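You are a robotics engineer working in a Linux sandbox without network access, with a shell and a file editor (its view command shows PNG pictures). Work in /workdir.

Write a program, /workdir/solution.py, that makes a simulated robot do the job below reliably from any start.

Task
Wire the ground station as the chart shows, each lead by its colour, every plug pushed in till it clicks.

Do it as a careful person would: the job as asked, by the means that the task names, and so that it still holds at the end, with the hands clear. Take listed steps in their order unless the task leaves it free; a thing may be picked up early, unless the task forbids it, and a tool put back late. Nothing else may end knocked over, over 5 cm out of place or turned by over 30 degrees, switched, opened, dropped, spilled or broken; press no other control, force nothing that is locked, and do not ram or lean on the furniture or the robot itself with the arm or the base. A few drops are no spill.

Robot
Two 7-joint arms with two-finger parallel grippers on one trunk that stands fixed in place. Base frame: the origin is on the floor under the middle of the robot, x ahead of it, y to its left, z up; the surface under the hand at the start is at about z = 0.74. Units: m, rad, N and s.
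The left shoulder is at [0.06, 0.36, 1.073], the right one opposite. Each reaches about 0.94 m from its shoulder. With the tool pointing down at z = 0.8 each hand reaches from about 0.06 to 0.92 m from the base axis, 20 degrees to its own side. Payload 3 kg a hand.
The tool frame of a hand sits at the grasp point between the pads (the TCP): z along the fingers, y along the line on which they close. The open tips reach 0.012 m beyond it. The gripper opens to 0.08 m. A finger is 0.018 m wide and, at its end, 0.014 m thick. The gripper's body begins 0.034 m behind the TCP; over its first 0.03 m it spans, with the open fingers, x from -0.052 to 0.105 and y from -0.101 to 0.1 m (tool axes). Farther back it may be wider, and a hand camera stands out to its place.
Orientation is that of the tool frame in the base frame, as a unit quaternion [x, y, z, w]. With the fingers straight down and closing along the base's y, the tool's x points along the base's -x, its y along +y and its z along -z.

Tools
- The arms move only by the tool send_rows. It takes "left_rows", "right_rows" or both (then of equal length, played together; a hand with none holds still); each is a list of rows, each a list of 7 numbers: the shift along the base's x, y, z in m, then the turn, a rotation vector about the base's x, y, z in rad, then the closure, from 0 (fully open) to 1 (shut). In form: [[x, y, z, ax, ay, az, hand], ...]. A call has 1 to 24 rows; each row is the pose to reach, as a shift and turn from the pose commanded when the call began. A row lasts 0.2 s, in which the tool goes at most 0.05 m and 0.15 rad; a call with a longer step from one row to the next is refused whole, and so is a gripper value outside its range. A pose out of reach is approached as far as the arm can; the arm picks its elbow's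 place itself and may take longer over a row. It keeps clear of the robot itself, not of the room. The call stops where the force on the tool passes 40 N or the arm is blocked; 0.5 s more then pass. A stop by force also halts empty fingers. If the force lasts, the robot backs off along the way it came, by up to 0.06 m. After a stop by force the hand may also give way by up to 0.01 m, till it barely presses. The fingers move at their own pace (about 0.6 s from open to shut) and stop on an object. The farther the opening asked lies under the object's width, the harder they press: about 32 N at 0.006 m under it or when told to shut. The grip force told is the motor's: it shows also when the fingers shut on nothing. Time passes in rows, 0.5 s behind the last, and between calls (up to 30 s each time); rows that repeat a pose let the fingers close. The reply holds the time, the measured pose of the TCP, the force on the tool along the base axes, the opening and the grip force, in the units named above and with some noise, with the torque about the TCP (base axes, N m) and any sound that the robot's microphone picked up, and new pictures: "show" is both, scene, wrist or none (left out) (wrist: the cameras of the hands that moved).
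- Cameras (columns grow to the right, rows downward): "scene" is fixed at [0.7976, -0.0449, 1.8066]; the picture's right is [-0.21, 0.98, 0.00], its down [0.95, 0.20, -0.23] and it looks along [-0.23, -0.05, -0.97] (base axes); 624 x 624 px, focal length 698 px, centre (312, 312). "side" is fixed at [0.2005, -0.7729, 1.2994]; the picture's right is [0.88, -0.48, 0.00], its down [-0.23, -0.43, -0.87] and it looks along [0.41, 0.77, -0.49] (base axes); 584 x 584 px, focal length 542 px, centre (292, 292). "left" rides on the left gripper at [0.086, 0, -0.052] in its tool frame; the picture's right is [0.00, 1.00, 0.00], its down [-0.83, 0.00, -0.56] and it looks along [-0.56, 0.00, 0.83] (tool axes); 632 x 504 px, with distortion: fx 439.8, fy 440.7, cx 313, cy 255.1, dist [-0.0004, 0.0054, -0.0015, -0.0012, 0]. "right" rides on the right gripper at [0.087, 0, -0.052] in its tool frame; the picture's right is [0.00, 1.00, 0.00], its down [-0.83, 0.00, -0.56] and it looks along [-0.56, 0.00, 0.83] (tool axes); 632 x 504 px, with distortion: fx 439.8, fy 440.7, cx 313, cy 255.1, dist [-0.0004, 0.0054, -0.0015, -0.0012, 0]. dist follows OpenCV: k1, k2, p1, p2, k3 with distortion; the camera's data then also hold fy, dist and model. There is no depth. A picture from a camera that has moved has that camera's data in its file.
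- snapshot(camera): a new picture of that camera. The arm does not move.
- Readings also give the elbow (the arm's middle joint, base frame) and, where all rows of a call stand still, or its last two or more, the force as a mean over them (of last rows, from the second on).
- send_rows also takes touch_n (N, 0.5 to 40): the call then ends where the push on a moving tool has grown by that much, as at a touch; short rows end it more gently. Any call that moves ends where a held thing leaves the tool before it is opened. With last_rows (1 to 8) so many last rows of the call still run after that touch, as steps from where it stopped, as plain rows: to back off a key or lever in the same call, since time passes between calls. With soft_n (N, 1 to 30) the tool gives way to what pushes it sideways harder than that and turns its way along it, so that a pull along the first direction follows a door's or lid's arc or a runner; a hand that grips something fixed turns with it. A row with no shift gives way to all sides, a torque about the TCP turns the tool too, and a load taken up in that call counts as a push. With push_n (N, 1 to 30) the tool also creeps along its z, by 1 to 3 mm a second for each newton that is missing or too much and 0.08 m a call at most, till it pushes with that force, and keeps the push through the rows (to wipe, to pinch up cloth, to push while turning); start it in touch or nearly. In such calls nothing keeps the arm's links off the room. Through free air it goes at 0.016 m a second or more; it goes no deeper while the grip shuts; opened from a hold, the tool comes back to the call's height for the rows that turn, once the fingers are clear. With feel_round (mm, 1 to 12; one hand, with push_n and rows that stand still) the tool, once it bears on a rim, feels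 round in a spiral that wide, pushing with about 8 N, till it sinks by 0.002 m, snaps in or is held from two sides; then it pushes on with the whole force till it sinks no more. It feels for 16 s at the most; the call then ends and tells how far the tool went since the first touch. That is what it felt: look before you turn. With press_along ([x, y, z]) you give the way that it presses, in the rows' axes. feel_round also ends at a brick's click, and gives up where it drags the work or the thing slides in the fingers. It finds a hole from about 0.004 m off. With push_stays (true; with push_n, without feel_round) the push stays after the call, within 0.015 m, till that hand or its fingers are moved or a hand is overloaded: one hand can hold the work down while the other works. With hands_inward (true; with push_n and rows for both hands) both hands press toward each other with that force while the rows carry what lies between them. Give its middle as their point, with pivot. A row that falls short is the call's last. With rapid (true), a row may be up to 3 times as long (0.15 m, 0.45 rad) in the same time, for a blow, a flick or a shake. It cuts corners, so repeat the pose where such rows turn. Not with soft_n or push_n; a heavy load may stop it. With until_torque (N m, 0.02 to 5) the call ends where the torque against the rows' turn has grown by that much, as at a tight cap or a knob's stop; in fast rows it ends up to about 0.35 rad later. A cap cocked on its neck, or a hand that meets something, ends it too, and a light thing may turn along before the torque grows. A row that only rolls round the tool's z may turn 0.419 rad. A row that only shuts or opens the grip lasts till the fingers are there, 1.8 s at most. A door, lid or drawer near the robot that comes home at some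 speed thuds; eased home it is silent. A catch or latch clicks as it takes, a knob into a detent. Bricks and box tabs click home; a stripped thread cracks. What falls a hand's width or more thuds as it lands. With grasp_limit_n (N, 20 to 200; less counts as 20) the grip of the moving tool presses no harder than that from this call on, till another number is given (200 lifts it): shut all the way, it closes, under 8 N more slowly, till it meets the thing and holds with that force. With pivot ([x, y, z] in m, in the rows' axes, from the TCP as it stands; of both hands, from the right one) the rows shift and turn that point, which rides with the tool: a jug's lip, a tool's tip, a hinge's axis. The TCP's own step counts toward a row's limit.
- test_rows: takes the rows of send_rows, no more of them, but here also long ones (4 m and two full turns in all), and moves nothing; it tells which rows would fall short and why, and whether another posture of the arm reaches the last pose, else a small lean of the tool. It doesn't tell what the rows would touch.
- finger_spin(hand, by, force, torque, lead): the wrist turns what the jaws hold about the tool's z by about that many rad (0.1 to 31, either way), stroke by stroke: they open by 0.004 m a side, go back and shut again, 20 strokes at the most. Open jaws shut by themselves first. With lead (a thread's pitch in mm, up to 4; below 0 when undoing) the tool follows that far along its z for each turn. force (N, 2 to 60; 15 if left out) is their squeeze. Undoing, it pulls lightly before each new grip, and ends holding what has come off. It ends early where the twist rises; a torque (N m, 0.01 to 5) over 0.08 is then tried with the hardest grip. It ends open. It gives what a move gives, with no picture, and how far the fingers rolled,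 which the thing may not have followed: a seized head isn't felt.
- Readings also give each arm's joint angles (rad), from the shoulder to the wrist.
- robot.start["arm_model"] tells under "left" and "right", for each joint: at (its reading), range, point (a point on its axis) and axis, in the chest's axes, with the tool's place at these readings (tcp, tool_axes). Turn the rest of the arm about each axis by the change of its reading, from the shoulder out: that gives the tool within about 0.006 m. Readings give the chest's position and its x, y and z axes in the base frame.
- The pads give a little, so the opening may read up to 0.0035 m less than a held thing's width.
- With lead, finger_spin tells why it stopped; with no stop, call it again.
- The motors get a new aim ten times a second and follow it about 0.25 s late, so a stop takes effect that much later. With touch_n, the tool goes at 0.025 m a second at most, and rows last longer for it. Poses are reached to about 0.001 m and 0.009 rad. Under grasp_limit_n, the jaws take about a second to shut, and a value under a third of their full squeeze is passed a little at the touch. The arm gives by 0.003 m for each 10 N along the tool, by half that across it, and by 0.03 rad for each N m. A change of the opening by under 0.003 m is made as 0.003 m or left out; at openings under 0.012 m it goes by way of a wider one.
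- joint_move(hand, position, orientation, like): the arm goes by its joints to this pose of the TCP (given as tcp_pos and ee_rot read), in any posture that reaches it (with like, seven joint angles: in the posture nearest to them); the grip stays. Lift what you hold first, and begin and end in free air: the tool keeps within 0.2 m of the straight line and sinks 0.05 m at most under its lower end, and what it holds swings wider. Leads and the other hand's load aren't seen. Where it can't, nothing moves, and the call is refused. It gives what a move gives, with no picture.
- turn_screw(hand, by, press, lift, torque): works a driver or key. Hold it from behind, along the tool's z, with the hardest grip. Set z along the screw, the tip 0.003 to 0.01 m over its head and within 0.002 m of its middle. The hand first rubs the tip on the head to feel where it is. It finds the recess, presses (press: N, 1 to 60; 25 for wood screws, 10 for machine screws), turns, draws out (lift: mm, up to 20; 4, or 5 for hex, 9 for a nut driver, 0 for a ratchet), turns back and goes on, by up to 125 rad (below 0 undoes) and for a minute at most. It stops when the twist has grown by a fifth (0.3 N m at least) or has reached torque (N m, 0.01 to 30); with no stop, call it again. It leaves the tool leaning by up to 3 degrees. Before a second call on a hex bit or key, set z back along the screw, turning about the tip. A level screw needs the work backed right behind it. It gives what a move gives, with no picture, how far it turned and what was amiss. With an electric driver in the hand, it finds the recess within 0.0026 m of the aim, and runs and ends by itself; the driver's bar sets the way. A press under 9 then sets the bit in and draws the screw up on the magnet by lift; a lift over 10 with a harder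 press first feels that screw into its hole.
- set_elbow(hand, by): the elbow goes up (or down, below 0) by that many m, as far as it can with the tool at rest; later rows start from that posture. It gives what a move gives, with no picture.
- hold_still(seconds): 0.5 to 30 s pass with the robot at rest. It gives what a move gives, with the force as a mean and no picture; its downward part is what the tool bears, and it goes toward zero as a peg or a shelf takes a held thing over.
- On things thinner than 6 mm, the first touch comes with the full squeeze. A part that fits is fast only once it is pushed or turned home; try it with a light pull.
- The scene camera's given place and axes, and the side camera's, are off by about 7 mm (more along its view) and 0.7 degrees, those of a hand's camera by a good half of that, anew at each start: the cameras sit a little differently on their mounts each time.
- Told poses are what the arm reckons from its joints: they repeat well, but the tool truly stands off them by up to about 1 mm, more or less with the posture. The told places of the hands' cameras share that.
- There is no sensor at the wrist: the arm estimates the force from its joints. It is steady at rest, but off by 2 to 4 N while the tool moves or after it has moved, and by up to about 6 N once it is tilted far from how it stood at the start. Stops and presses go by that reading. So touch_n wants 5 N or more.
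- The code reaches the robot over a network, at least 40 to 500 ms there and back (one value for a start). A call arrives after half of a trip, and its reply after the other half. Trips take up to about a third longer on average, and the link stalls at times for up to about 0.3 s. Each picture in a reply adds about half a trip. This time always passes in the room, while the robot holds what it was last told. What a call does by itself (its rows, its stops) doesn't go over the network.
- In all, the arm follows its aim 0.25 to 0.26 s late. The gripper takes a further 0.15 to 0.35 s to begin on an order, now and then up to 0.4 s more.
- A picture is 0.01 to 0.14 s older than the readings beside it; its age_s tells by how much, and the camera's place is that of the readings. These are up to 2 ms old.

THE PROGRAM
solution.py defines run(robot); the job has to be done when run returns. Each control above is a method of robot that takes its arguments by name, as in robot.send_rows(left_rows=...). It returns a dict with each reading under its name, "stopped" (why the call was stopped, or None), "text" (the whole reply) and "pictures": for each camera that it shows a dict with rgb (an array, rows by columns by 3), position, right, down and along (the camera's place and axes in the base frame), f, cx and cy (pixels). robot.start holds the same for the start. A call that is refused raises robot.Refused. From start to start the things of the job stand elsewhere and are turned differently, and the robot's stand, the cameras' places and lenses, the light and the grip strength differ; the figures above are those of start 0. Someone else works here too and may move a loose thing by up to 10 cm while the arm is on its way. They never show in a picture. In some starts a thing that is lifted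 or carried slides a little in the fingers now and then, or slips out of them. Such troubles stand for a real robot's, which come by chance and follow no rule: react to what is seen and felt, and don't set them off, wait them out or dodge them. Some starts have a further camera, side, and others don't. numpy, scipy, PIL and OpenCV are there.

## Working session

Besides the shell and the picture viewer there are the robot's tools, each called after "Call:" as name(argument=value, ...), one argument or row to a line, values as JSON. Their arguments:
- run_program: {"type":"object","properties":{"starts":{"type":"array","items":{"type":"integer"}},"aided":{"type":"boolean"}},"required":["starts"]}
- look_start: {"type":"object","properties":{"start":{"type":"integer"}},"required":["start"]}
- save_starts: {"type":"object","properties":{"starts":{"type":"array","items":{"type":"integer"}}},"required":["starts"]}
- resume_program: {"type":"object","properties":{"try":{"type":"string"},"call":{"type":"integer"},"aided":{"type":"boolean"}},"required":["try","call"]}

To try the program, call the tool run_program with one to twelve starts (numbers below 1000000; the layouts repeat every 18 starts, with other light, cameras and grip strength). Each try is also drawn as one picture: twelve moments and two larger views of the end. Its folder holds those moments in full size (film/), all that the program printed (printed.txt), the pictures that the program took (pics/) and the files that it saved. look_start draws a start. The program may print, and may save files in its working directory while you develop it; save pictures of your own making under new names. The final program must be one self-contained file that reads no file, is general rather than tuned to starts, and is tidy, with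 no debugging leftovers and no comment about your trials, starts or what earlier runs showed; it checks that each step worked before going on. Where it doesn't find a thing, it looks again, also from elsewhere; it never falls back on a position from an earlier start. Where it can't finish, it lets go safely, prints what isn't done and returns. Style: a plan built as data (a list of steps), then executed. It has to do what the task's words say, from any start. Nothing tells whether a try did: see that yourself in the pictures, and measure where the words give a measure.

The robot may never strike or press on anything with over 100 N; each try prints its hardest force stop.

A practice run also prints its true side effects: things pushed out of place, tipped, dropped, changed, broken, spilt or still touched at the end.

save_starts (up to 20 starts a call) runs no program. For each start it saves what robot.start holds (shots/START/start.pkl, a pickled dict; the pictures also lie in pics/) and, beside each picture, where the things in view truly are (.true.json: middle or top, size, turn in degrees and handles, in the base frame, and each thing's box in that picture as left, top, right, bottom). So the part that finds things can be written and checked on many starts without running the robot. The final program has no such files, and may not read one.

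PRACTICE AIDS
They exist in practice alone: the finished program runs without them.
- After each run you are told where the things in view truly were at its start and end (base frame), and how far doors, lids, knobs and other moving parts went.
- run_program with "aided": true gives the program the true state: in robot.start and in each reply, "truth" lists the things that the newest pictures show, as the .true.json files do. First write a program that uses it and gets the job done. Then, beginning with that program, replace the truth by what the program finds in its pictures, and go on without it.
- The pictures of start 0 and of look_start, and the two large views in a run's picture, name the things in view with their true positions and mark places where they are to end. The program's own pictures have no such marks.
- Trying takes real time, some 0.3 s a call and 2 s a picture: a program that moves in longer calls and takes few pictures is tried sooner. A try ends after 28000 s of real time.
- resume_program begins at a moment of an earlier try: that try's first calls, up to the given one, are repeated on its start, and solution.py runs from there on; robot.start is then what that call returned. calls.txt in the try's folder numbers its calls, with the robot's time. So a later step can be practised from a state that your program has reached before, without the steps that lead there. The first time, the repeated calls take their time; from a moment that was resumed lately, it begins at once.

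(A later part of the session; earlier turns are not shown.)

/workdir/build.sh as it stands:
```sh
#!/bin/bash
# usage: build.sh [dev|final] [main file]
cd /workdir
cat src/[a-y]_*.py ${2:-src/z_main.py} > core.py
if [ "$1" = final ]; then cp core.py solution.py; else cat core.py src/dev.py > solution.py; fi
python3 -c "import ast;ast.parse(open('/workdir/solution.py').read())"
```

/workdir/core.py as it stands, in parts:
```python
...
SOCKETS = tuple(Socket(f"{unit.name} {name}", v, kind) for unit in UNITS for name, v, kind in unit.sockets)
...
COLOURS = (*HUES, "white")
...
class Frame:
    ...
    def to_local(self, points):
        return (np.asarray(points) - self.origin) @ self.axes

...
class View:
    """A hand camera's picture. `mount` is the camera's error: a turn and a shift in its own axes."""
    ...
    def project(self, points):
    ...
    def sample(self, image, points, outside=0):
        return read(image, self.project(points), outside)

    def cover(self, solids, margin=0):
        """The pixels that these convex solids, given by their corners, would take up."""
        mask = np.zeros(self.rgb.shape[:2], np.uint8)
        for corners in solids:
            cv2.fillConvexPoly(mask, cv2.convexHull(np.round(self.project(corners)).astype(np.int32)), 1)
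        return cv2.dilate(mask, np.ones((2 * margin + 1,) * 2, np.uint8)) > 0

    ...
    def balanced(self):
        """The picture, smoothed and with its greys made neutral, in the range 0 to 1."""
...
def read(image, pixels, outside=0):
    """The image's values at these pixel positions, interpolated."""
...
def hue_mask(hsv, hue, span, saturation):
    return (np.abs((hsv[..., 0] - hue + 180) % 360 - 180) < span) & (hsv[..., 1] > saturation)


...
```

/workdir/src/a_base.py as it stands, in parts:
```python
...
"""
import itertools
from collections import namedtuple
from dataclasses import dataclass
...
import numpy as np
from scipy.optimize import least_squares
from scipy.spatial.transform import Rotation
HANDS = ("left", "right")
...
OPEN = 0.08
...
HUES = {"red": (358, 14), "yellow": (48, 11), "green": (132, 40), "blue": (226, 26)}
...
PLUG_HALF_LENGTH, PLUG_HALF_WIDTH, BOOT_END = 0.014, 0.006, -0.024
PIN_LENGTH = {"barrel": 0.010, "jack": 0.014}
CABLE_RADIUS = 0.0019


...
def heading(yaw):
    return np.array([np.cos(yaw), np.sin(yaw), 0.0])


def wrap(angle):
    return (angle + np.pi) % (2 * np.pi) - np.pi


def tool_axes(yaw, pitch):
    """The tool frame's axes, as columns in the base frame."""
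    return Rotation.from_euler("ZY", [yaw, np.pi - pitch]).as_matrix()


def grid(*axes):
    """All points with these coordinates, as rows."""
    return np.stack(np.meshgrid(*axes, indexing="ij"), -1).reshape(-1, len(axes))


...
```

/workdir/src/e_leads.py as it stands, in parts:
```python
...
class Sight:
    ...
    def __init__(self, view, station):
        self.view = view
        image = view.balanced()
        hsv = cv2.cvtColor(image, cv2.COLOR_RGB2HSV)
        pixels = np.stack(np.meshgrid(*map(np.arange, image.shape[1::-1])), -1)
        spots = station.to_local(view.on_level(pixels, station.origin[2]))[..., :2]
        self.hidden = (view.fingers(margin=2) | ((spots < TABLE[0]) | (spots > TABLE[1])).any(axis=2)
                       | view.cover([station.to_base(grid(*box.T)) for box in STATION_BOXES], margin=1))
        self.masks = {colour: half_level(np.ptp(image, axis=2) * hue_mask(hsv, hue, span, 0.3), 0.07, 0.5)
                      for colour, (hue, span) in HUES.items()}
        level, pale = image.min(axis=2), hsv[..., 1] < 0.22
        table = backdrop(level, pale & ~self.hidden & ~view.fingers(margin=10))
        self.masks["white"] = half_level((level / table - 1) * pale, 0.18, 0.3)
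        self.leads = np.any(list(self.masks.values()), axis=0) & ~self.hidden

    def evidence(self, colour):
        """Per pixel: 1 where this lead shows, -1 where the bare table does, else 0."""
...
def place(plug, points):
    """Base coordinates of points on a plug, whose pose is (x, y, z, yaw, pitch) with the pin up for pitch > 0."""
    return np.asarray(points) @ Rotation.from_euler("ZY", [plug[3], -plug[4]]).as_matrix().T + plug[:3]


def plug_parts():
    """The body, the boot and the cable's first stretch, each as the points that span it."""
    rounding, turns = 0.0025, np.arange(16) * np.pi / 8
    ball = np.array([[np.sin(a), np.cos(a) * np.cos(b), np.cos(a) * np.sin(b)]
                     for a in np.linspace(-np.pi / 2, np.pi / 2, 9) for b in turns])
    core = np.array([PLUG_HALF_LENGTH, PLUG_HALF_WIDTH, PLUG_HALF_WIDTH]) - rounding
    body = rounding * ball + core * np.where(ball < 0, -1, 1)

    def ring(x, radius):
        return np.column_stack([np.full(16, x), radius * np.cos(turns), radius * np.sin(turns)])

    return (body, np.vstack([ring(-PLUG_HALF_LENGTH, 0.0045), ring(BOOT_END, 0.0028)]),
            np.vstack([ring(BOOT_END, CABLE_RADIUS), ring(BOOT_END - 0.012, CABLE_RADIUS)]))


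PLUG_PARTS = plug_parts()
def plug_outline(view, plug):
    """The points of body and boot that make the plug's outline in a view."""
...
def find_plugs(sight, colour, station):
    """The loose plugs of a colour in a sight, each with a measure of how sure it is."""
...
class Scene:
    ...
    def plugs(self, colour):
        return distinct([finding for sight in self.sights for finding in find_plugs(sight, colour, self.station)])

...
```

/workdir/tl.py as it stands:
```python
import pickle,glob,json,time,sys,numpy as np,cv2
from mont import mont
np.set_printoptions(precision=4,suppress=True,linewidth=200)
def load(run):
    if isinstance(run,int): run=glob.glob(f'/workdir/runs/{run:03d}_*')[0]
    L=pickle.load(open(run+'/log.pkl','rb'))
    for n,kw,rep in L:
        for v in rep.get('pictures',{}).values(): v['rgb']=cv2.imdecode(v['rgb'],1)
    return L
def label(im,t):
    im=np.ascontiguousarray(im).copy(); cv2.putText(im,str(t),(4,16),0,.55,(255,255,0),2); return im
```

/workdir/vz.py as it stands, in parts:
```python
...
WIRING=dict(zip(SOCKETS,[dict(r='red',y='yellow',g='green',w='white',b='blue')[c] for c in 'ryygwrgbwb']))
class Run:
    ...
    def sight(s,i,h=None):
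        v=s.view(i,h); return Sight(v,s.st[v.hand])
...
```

View /workdir/v/w.png

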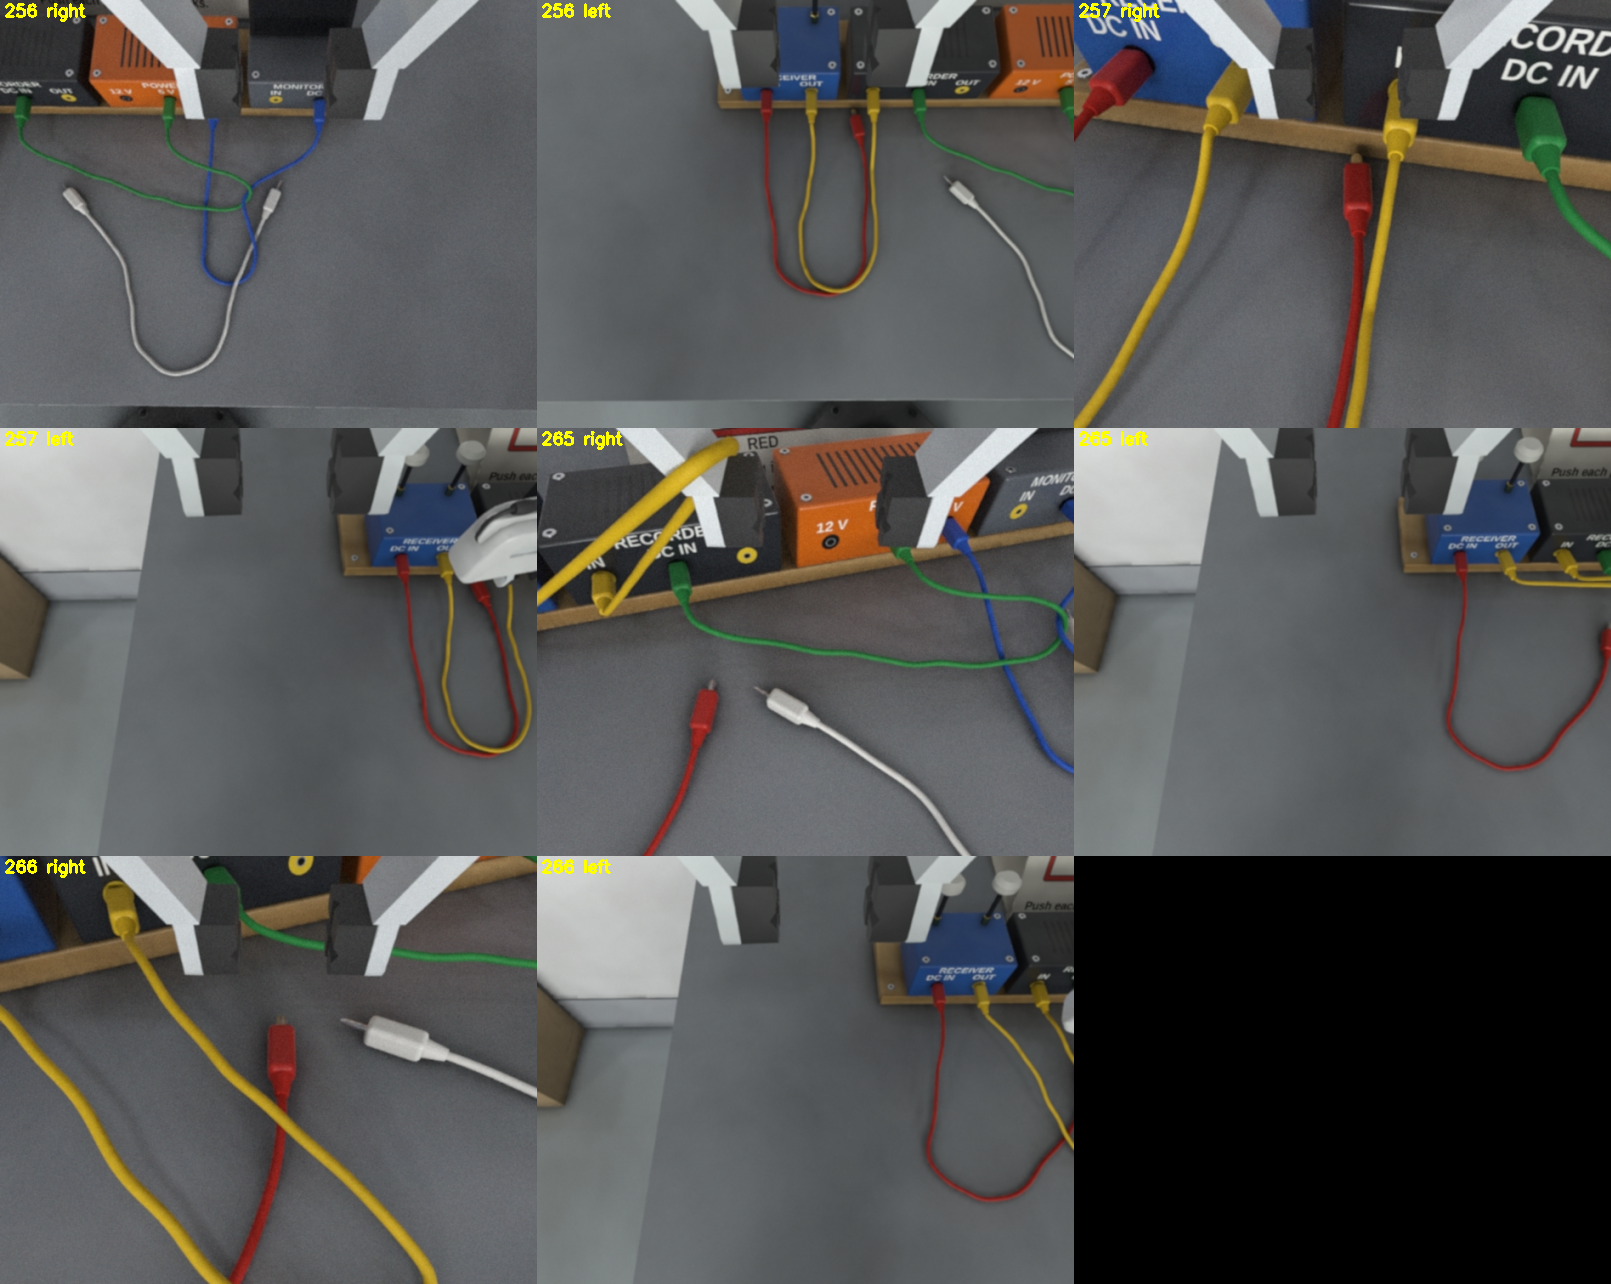

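```bash
cd /workdir && cat t4.py | head -30; cat > m4.py <<'EOF'
from vz import *
import functools
cal=pickle.load(open('cal.pkl','rb'))
lay={}
for k in range(18):
    g=glob.glob(f'runs/00[56]_start{k}')
    if not g: continue
    if '006' in g[0]: st=Run(g[0][5:]).st['left']
    else:
        c=cal[[x for x in cal if str(x).endswith(f'start{k}') or x==k][0]]
        st=c['left'][1] if isinstance(c,dict) else c[1]['left']
    P={}
    for f in glob.glob(f'shots/{k}/pics/*.true.json'):
        t=json.load(open(f)); t=t if isinstance(t,list) else t.get('things',t)
        for x in t:
            if 'plug' in x['name']: P[(x['name'],*x['centre'])]=x
    d={}
    for c in COLOURS:
        pl=sorted([st.to_local(x['centre'])[:2] for x in P.values() if x['name']==c+' plug'],key=lambda p:-p[1])
        for s,p in zip([s for s in SOCKETS if WIRING[s]==c],pl): d[s]=p
    lay[k]=d
    print(k,' '.join(f'{SOCKETS.index(s)}{WIRING[s][0]}({p[0]*1000:.0f},{p[1]*1000:.0f})' for s,p in d.items()))
pickle.dump({k:{SOCKETS.index(s):p for s,p in d.items()} for k,d in lay.items()},open('lay.pkl','wb'))
EOF
python3 m4.py
```

```text
from vz import *
import core
D=pickle.load(open('cal.pkl','rb'))
class R: pass
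for s in [1,2,4,9,15,17]:
    L=load(f'runs/005_start{s}')
    r=R(); r.start=L[0][2]; job=Job(r)
    job.station={h:D[s,h][1] for h in HANDS}; job.wiring=dict(zip(SOCKETS,[dict(r='red',y='yellow',g='green',w='white',b='blue')[c] for c in 'ryygwrgbwb']))
    scene=Scene([Sight(View(L[2][2],h,D[s,h][0]),D[s,h][1]) for h in HANDS],job.station['left'])
    for so in SOCKETS:
        c=job.wiring[so]; P=[p for p,_ in scene.plugs(c)[:2]]
        t0=time.time(); p=job.plug_for(so,P)
        try: g,taken=job.choose_grip(scene,so,p,HANDS)
        except Trouble as e: print(s,c,e); continue
        t1=time.time()
        f=None if g.direct else job.free_spot(so,p,g,taken)
        st=job.station['left']
        print(s,c,st.to_local(p[:3])[:2].round(3),round(np.degrees(p[3])),len(scene.tail(c,p)),'|',round(g.cost,1),g.hand,round(g.offset,3),np.degrees(g.pose[3:]).round(),round(g.pose[2]-.752,4),g.direct,None if f is None else (st.to_local(f[:3])[:2].round(3),np.degrees(f[3]).round()),round(t1-t0,1),round(time.time()-t1,1))
0 0r(-43,242) 5r(-29,153) 1y(-173,116) 2y(-189,28) 3g(-147,-244) 6g(-110,-327) 7b(-83,-82) 9b(-69,-176) 4w(-138,-144) 8w(-81,-234)Traceback (most recent call last):
  File "/workdir/m4.py", line 10, in <module>
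    c=cal[[x for x in cal if str(x).endswith(f'start{k}') or x==k][0]]
          ~~~~~~~~~~~~~~~~~~~~~~~~~~~~~~~~~~~~~~~~~~~~~~~~~~~~~~~~^^^
IndexError: list index out of range
```

```bash
cd /workdir && python3 - <<'EOF'
s=open('m4.py').read()
a=s.index("    else:\n        c=cal"); b=s.index("    P={}")
s=s[:a]+"    else: st=cal[k,'left'][1]\n"+s[b:]
s+='''
def order(lay,verbose=False):
    mate={s:next(t for t in SOCKETS if t!=s and WIRING[t]==WIRING[s]) for s in SOCKETS}
    def cost(s,filled):
        u,v=lay[s]; c=0
        m=mate[s]
        if m in filled:
            way=lay[s]-[-0.04,m.v]; far=np.linalg.norm(way)
            if far>0.33: u,v=[-0.04,m.v]+way*0.33/far
        else:
            c+=3*((s.v-lay[m][1])*(s.v-m.v)<-0.0)
        c+=0.3*sum(mate[t] not in filled and t!=m for t in filled)
        for t in filled:
            c+=np.exp(-((v-t.v)/0.04)**2)*np.interp(u,[-0.22,-0.1,-0.06],[0.2,1,3])
            if mate[t] in filled and t.v>v>mate[t].v: c+=0.3
        return c
    @functools.cache
    def best(filled):
        if len(filled)==10: return 0,()
        return min(((cost(s,filled)+best(filled|{s})[0],((s,cost(s,filled)),)+best(filled|{s})[1]) for s in SOCKETS if s not in filled),key=lambda x:x[0])
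    return best(frozenset())
for k,d in lay.items():
    t=time.time(); c,o=order(d)
    print(k,round(c,1),' '.join(f'{SOCKETS.index(s)}{WIRING[s][0]}:{x:.1f}' for s,x in o),round(time.time()-t,1))
'''
open('m4.py','w').write(s)
EOF
python3 m4.py
```

```text
0 0r(-43,242) 5r(-29,153) 1y(-173,116) 2y(-189,28) 3g(-147,-244) 6g(-110,-327) 7b(-83,-82) 9b(-69,-176) 4w(-138,-144) 8w(-81,-234)
1 0r(-87,300) 5r(-68,212) 1y(-35,170) 2y(-78,90) 3g(-25,-287) 6g(-34,-377) 7b(-50,-67) 9b(-28,-155) 4w(-108,-110) 8w(-121,-195)
2 0r(-48,319) 5r(-97,243) 1y(-97,183) 2y(-170,100) 3g(-156,-180) 6g(-118,-262) 7b(-29,80) 9b(-64,-3) 4w(-28,-91) 8w(-36,-181)
3 0r(-66,360) 5r(-90,273) 1y(-135,171) 2y(-185,96) 3g(-110,-280) 6g(-54,-351) 7b(-71,26) 9b(-65,-64) 4w(-58,-124) 8w(-60,-214)
4 0r(-9,426) 5r(29,345) 1y(-68,178) 2y(-111,99) 3g(-64,-239) 6g(-66,-329) 7b(-39,43) 9b(-35,-47) 4w(-125,-96) 8w(-148,-172)
7 0r(-59,355) 5r(-75,268) 1y(-144,219) 2y(-114,135) 3g(-117,-159) 6g(-64,-244) 7b(-38,74) 9b(-85,-2) 4w(-88,-111) 8w(-94,-203)
9 0r(-4,357) 5r(-49,279) 1y(-135,221) 2y(-82,148) 3g(-105,-300) 6g(-147,-380) 7b(-111,25) 9b(-87,-60) 4w(-91,-11) 8w(-90,-102)
10 0r(-165,373) 5r(-141,286) 1y(-133,162) 2y(-151,85) 3g(-202,-246) 6g(-157,-314) 7b(-54,32) 9b(-82,-53) 4w(-90,-158) 8w(-46,-237)
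13 0r(-63,385) 5r(-50,296) 1y(-71,100) 2y(-77,10) 3g(-148,-278) 6g(-153,-368) 7b(-105,61) 9b(-100,-14) 4w(-31,-134) 8w(-78,-211)
15 0r(36,423) 5r(82,346) 1y(-46,217) 2y(-63,129) 3g(-161,-250) 6g(-124,-332) 7b(-81,39) 9b(-80,-51) 4w(-60,-5) 8w(-73,-94)
17 0r(-81,316) 5r(-25,246) 1y(-125,187) 2y(-76,111) 3g(-80,-281) 6g(-75,-371) 7b(-109,-2) 9b(-131,-90) 4w(-44,-127) 8w(-83,-208)
0 5.1 5r:0.0 0r:0.0 1y:0.3 2y:0.3 3g:0.0 6g:0.0 4w:0.1 8w:0.0 9b:1.5 7b:2.9 0.2
1 6.5 5r:0.0 0r:0.0 1y:0.3 2y:0.3 4w:0.0 3g:0.3 6g:0.3 9b:0.4 8w:0.4 7b:4.5 0.2
2 4.7 9b:0.0 7b:0.0 1y:0.0 2y:0.0 4w:0.8 3g:0.8 6g:1.2 8w:1.3 5r:0.6 0r:0.0 0.2
3 6.6 1y:0.0 2y:0.0 4w:0.0 3g:0.3 6g:0.3 8w:0.0 9b:2.6 7b:3.2 5r:0.1 0r:0.0 0.2
4 4.4 1y:0.0 2y:0.0 3g:0.0 6g:0.0 8w:0.0 9b:1.8 7b:1.5 4w:1.1 5r:0.0 0r:0.0 0.2
7 6.0 9b:0.0 7b:0.0 2y:0.0 1y:0.0 3g:1.0 4w:1.4 6g:2.8 8w:0.5 5r:0.3 0r:0.0 0.2
9 2.7 2y:0.0 1y:0.0 9b:0.0 8w:0.3 7b:0.3 4w:0.0 5r:0.2 0r:0.0 3g:0.4 6g:1.5 0.2
10 4.4 1y:0.0 2y:0.0 8w:0.0 9b:0.3 7b:0.3 4w:1.7 5r:0.0 0r:0.0 3g:0.7 6g:1.3 0.2
13 3.1 1y:0.0 2y:0.0 4w:0.0 3g:0.3 6g:0.3 8w:0.0 9b:0.9 7b:1.6 5r:0.0 0r:0.0 0.2
15 3.3 1y:0.0 2y:0.0 9b:0.0 8w:0.3 7b:0.3 4w:0.0 5r:0.0 0r:0.0 3g:1.1 6g:1.6 0.2
17 4.1 1y:0.0 2y:0.0 4w:0.0 3g:0.3 6g:0.3 8w:0.0 9b:1.1 7b:1.0 5r:1.3 0r:0.0 0.2
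```

```bash
cd /workdir && cp -r src src_v1 && python3 - <<'EOF'
import re
def sub(p,a,b):
    s=open(p).read(); assert s.count(a)==1,(p,a,s.count(a)); open(p,'w').write(s.replace(a,b))
p='src/a_base.py'
sub(p,"import itertools\n","import functools\nimport itertools\n")
sub(p,"from scipy.optimize import least_squares","from scipy.optimize import least_squares, minimize")
sub(p,'PIN_LENGTH = {"barrel": 0.010, "jack": 0.014}\n','PIN_LENGTH = {"barrel": 0.010, "jack": 0.014}\nCOLLAR = {"barrel": 0.0013, "jack": 0.0028}     # how far a socket stands out from its unit\n')
p='src/e_leads.py'
s=open(p).read()
a=s.index("    rounding, turns = 0.0025"); b=s.index("    def ring(x, radius)")
s=s[:a]+'''    rounding, turns = 0.0025, np.arange(16) * np.pi / 8
    a, b = grid(turns[:5], turns[:5]).T
    corner = (np.array([PLUG_HALF_LENGTH, PLUG_HALF_WIDTH, PLUG_HALF_WIDTH])
              + rounding * (np.column_stack([np.sin(a), np.cos(a) * np.cos(b), np.cos(a) * np.sin(b)]) - 1))
    body = (corner * grid(*[[-1, 1]] * 3)[:, None]).reshape(-1, 3)

'''+s[b:]
s=s.replace("ring(-PLUG_HALF_LENGTH, 0.0045), ring(BOOT_END, 0.0028)","ring(-PLUG_HALF_LENGTH, 0.0047), ring(BOOT_END, 0.0031)")
s=s.replace('''        self.leads = np.any(list(self.masks.values()), axis=0) & ~self.hidden
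''','''        self.leads = np.any(list(self.masks.values()), axis=0) & ~self.hidden
        self.plugs = functools.cache(lambda colour: find_plugs(self, colour, station))
''')
s=s.replace("for finding in find_plugs(sight, colour, self.station)])","for finding in sight.plugs(colour)])")
open(p,'w').write(s)
EOF
cat > src/f_raised.py <<'EOF'


# ---------------------------------------------------------------- plugs off the table

def slopes_of(image, blur):
    """An image's rise along its columns and rows."""
    return np.stack(np.gradient(cv2.GaussianBlur(image.astype(np.float32), (0, 0), blur))[::-1], -1)


def plug_edges(view, plug):
    """Points on a plug's edges as seen from behind, each with the way to its brighter side in the picture."""
    points = [plug_outline(view, plug)]
    shape = view.cover([place(plug, part) for part in PLUG_PARTS[:2]])
    ways = [view.sample(slopes_of(shape, 2), place(plug, points[0]))]
    # The boot's side is darker than the faces that look backward at its two ends.
    for ring, outward in ((PLUG_PARTS[1][:9], 1), (PLUG_PARTS[1][16:25], -1)):
        points.append(np.column_stack([np.interp(np.linspace(0.5, 7.5, 22), range(9), axis) for axis in ring.T]))
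        pixels = view.project(place(plug, points[-1]))
        across = np.gradient(pixels, axis=0)[:, ::-1] * [1, -1]
        ways.append(outward * across * np.sign(((pixels - pixels[[0, -1]].mean(axis=0)) * across).sum(axis=1))[:, None])
    ways = np.vstack(ways)
    return np.vstack(points), ways / np.maximum(np.linalg.norm(ways, axis=1), 1e-9)[:, None]


def fit_raised_plug(view, colour, guess, spread):
    """The pose of a plug that is held or stands in a socket, and how well the picture's edges bear it out."""
    image = view.balanced()
    if colour == "white":
        strength = image.min(axis=2)
    else:
        hue, span = HUES[colour]
        strength = np.ptp(image, axis=2) * hue_mask(cv2.cvtColor(image, cv2.COLOR_RGB2HSV), hue, span + 8, 0)
    scale = cv2.GaussianBlur(cv2.dilate(strength, np.ones((15, 15), np.uint8)), (0, 0), 4)[..., None] + 0.05
    coarse, fine = (blur * slopes_of(strength, blur) / scale for blur in (2.0, 1.0))

    def pose(change):
        return np.array([*place(guess, spread[:3] * change[:3]), *(guess + spread * change)[3:]])

    def doubt(change):
        return 0.0012 * np.log1p(change ** 2).sum(axis=-1)

    def misfit(change, points, ways):
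        return doubt(change) - (view.sample(fine, place(pose(change), points)) * ways).sum(axis=1).mean()

    starts = []
    for tilt in np.arange(-5, 5.1, 0.5):
        changes = grid(np.arange(-5, 5.1), [-1, 0, 1], np.arange(-5, 5.1, 0.5), [0], [tilt])
        tilted = pose(np.array([0, 0, 0, 0, tilt]))
        points, ways = plug_edges(view, tilted)
        moved = place(tilted, points) + place(guess, spread[:3] * changes[:, None, :3]) - guess[:3]
        scores = (view.sample(coarse, moved) * ways).sum(axis=2).mean(axis=1) - doubt(changes)
        starts.append((scores.max(), changes[scores.argmax()]))
    fits = []
    for _, change in sorted(starts, key=lambda start: -start[0])[:3]:
        for _ in range(2):
            fit = minimize(misfit, change, plug_edges(view, pose(change)), "Nelder-Mead",
                           options={"initial_simplex": change + 0.3 * np.eye(6, 5, -1), "xatol": 0.01})
            change = fit.x
        fits.append(fit)
    best = min(fits, key=lambda fit: fit.fun)
    return pose(best.x), doubt(best.x) - best.fun
EOF
python3 - <<'EOF'
p='/workdir/src/m_arms.py'
open(p,'w').write('''

# ---------------------------------------------------------------- arms

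class Arms:
    """Moves the two hands along paths of poses and keeps the newest readings."""

    ROW_TIME, ROW_TURN, CALL_ROWS = 0.2, 0.125, 24

    def __init__(self, robot):
        self.robot = robot
        self.reply = robot.start
        self.mount = {hand: np.zeros(6) for hand in HANDS}
        self.closure = {hand: 1 - min(self.opening(hand), OPEN) / OPEN for hand in HANDS}
        self.pose = {hand: np.zeros(5) for hand in HANDS}
        self.aim = {}
        for hand in HANDS:
            self.adopt_reading(hand, 0.0)

    def tcp(self, hand):
        return np.asarray(self.reply[f"{hand}_tcp_pos"], float)

    def axes(self, hand):
        return Rotation.from_quat(self.reply[f"{hand}_ee_rot"]).as_matrix()

    def force(self, hand):
        return np.asarray(self.reply[f"{hand}_force"], float)

    def opening(self, hand):
        return self.reply[f"{hand}_width"]

    def heard_click(self):
        return any(sound in str(self.reply.get("heard")) for sound in ("snap", "click"))

    def view(self, hand):
        if hand not in self.reply.get("pictures", {}):
            self.reply = {**self.reply, "pictures": self.robot.snapshot(camera=hand)["pictures"]}
        return View(self.reply, hand, self.mount[hand])

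    def reading(self, hand, near_yaw):
        """The measured pose, with its yaw in the turn nearest to the one given."""
        axes = self.axes(hand)
        yaw = near_yaw + wrap(np.arctan2(-axes[0, 1], axes[1, 1]) - near_yaw)
        return np.array([*self.tcp(hand), yaw, np.arctan2(axes[:, 2] @ heading(yaw), -axes[2, 2])])

    def adopt_reading(self, hand, near_yaw):
        self.pose[hand] = self.reading(hand, near_yaw)
        self.aim[hand] = self.axes(hand)

    def send(self, poses, **options):
        """Play one call of poses for each hand named; tell why it was stopped, if it was."""
        for hand, path in poses.items():
            options[f"{hand}_rows"] = [
                [*map(float, pose[:3] - self.pose[hand][:3]),
                 *map(float, Rotation.from_matrix(tool_axes(*pose[3:]) @ self.aim[hand].T).as_rotvec()),
                 float(self.closure[hand])] for pose in path]
        self.reply = self.robot.send_rows(**options)
        # Rows count from the commanded pose. Where the hand isn't there, the reading is the better guess of it.
        for hand, path in poses.items():
            goal, axes = path[-1], tool_axes(*path[-1][3:])
            if (self.reply["stopped"] or np.linalg.norm(self.tcp(hand) - goal[:3]) > 0.0014
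                    or Rotation.from_matrix(self.axes(hand) @ axes.T).magnitude() > 0.015):
                self.adopt_reading(hand, (self.pose[hand][3] + goal[3]) / 2)
            else:
                self.pose[hand], self.aim[hand] = goal.copy(), axes
        return self.reply["stopped"]

    def spread(self, hand, waypoints, speed):
        """The poses, one a row, that lead a hand through the waypoints."""
        poses, last = [], self.pose[hand]
        for goal in waypoints:
            change = goal - last
            count = int(np.ceil(max(np.linalg.norm(change[:3]) / (speed * self.ROW_TIME),
                                    np.linalg.norm(change[3:]) / self.ROW_TURN, 1e-6)))
            poses += [last + change * (i + 1) / count for i in range(count)]
            last = goal
        return poses

    def move(self, paths, speed=0.2, look=False, rest=1, **options):
        """Lead each hand named through its waypoints; tell why that was stopped, if it was."""
        poses = {hand: self.spread(hand, waypoints, speed) for hand, waypoints in paths.items()}
        count = max(map(len, poses.values())) + rest
        poses = {hand: path + [path[-1]] * (count - len(path)) for hand, path in poses.items()}
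        for first in range(0, count, self.CALL_ROWS):
            show = {"show": "wrist"} if look and first + self.CALL_ROWS >= count else {}
            stopped = self.send({hand: path[first:first + self.CALL_ROWS] for hand, path in poses.items()},
                                **show, **options)
            if stopped:
                return stopped
        return None

    def feel(self, hand, waypoints, limit=10, look=False):
        """Lead a hand slowly through waypoints, as far as it meets less than that force; tell whether it got through."""
        return not self.move({hand: waypoints}, speed=0.06, look=look, touch_n=limit)

    def set_opening(self, hand, opening):
        """Set the opening that the fingers go to during the next move."""
        self.closure[hand] = 1 - opening / OPEN

    def grip(self, hand, opening):
        """Bring the fingers to an opening, with the hand at rest."""
        self.set_opening(hand, opening)
        self.move({hand: [self.pose[hand]]}, rest=2)
''')
EOF
./build.sh dev && cat > m6.py <<'EOF'
from vz import *
data=pickle.load(open('held.pkl','rb'))
rng=np.random.default_rng(0)
sp=np.array([0.002,0.0007,0.002,0.04,0.1])
for mode in (0,1):
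  E=[];t0=time.time()
  for name,i,hand,c,v,t,g,st in data:
    guess=t+mode*rng.uniform(-1,1,5)*[0.007,0.0007,0.006,0.02,0.4]
    p,s=fit_raised_plug(v,c,guess,sp)
    E.append(np.r_[(p-t)[:3]*1000,np.degrees(p[3]-t[3]),np.degrees(abs(p[4])-abs(t[4])),s*100])
  E=np.array(E); print(E.mean(0).round(2),E.std(0).round(2),np.abs(E).max(0).round(1),E[:,-1].min(),(time.time()-t0)/len(data))
for name,i,hand,c,v,t,g,st in data[::4]:
    print(c,[(o,round(100*fit_raised_plug(v,o,t,sp)[1],1)) for o in COLOURS])
EOF
python3 m6.py
```

```text
[-0.37  0.16  0.08  0.09  0.1   9.44] [0.53 0.32 0.56 0.31 0.39 1.19] [ 1.2  0.8  1.2  0.6  1.  11.7] 7.508088879067371 0.28009465762547087
[-0.46  0.16  0.13  0.09  0.11  9.44] [0.73 0.32 0.61 0.32 0.41 1.19] [ 1.8  0.8  1.3  0.8  1.1 11.7] 7.494270580527912 0.2945617743900844
yellow [('red', np.float64(0.0)), ('yellow', np.float64(11.5)), ('green', np.float64(-0.0)), ('blue', np.float64(2.9)), ('white', np.float64(2.5))]
blue [('red', np.float64(2.9)), ('yellow', np.float64(-0.0)), ('green', np.float64(-0.0)), ('blue', np.float64(11.3)), ('white', np.float64(2.6))]
white [('red', np.float64(0.3)), ('yellow', np.float64(2.6)), ('green', np.float64(0.2)), ('blue', np.float64(0.4)), ('white', np.float64(8.3))]
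white [('red', np.float64(0.0)), ('yellow', np.float64(4.1)), ('green', np.float64(0.1)), ('blue', np.float64(2.0)), ('white', np.float64(7.9))]
green [('red', np.float64(0.2)), ('yellow', np.float64(1.4)), ('green', np.float64(9.7)), ('blue', np.float64(0.9)), ('white', np.float64(2.0))]
yellow [('red', np.float64(-0.0)), ('yellow', np.float64(9.2)), ('green', np.float64(0.0)), ('blue', np.float64(0.6)), ('white', np.float64(1.9))]
blue [('red', np.float64(-0.0)), ('yellow', np.float64(-0.0)), ('green', np.float64(-0.0)), ('blue', np.float64(9.9)), ('white', np.float64(1.7))]
white [('red', np.float64(0.1)), ('yellow', np.float64(4.4)), ('green', np.float64(0.0)), ('blue', np.float64(0.3)), ('white', np.float64(9.3))]
white [('red', np.float64(0.4)), ('yellow', np.float64(4.7)), ('green', np.float64(0.0)), ('blue', np.float64(0.3)), ('white', np.float64(9.3))]
```

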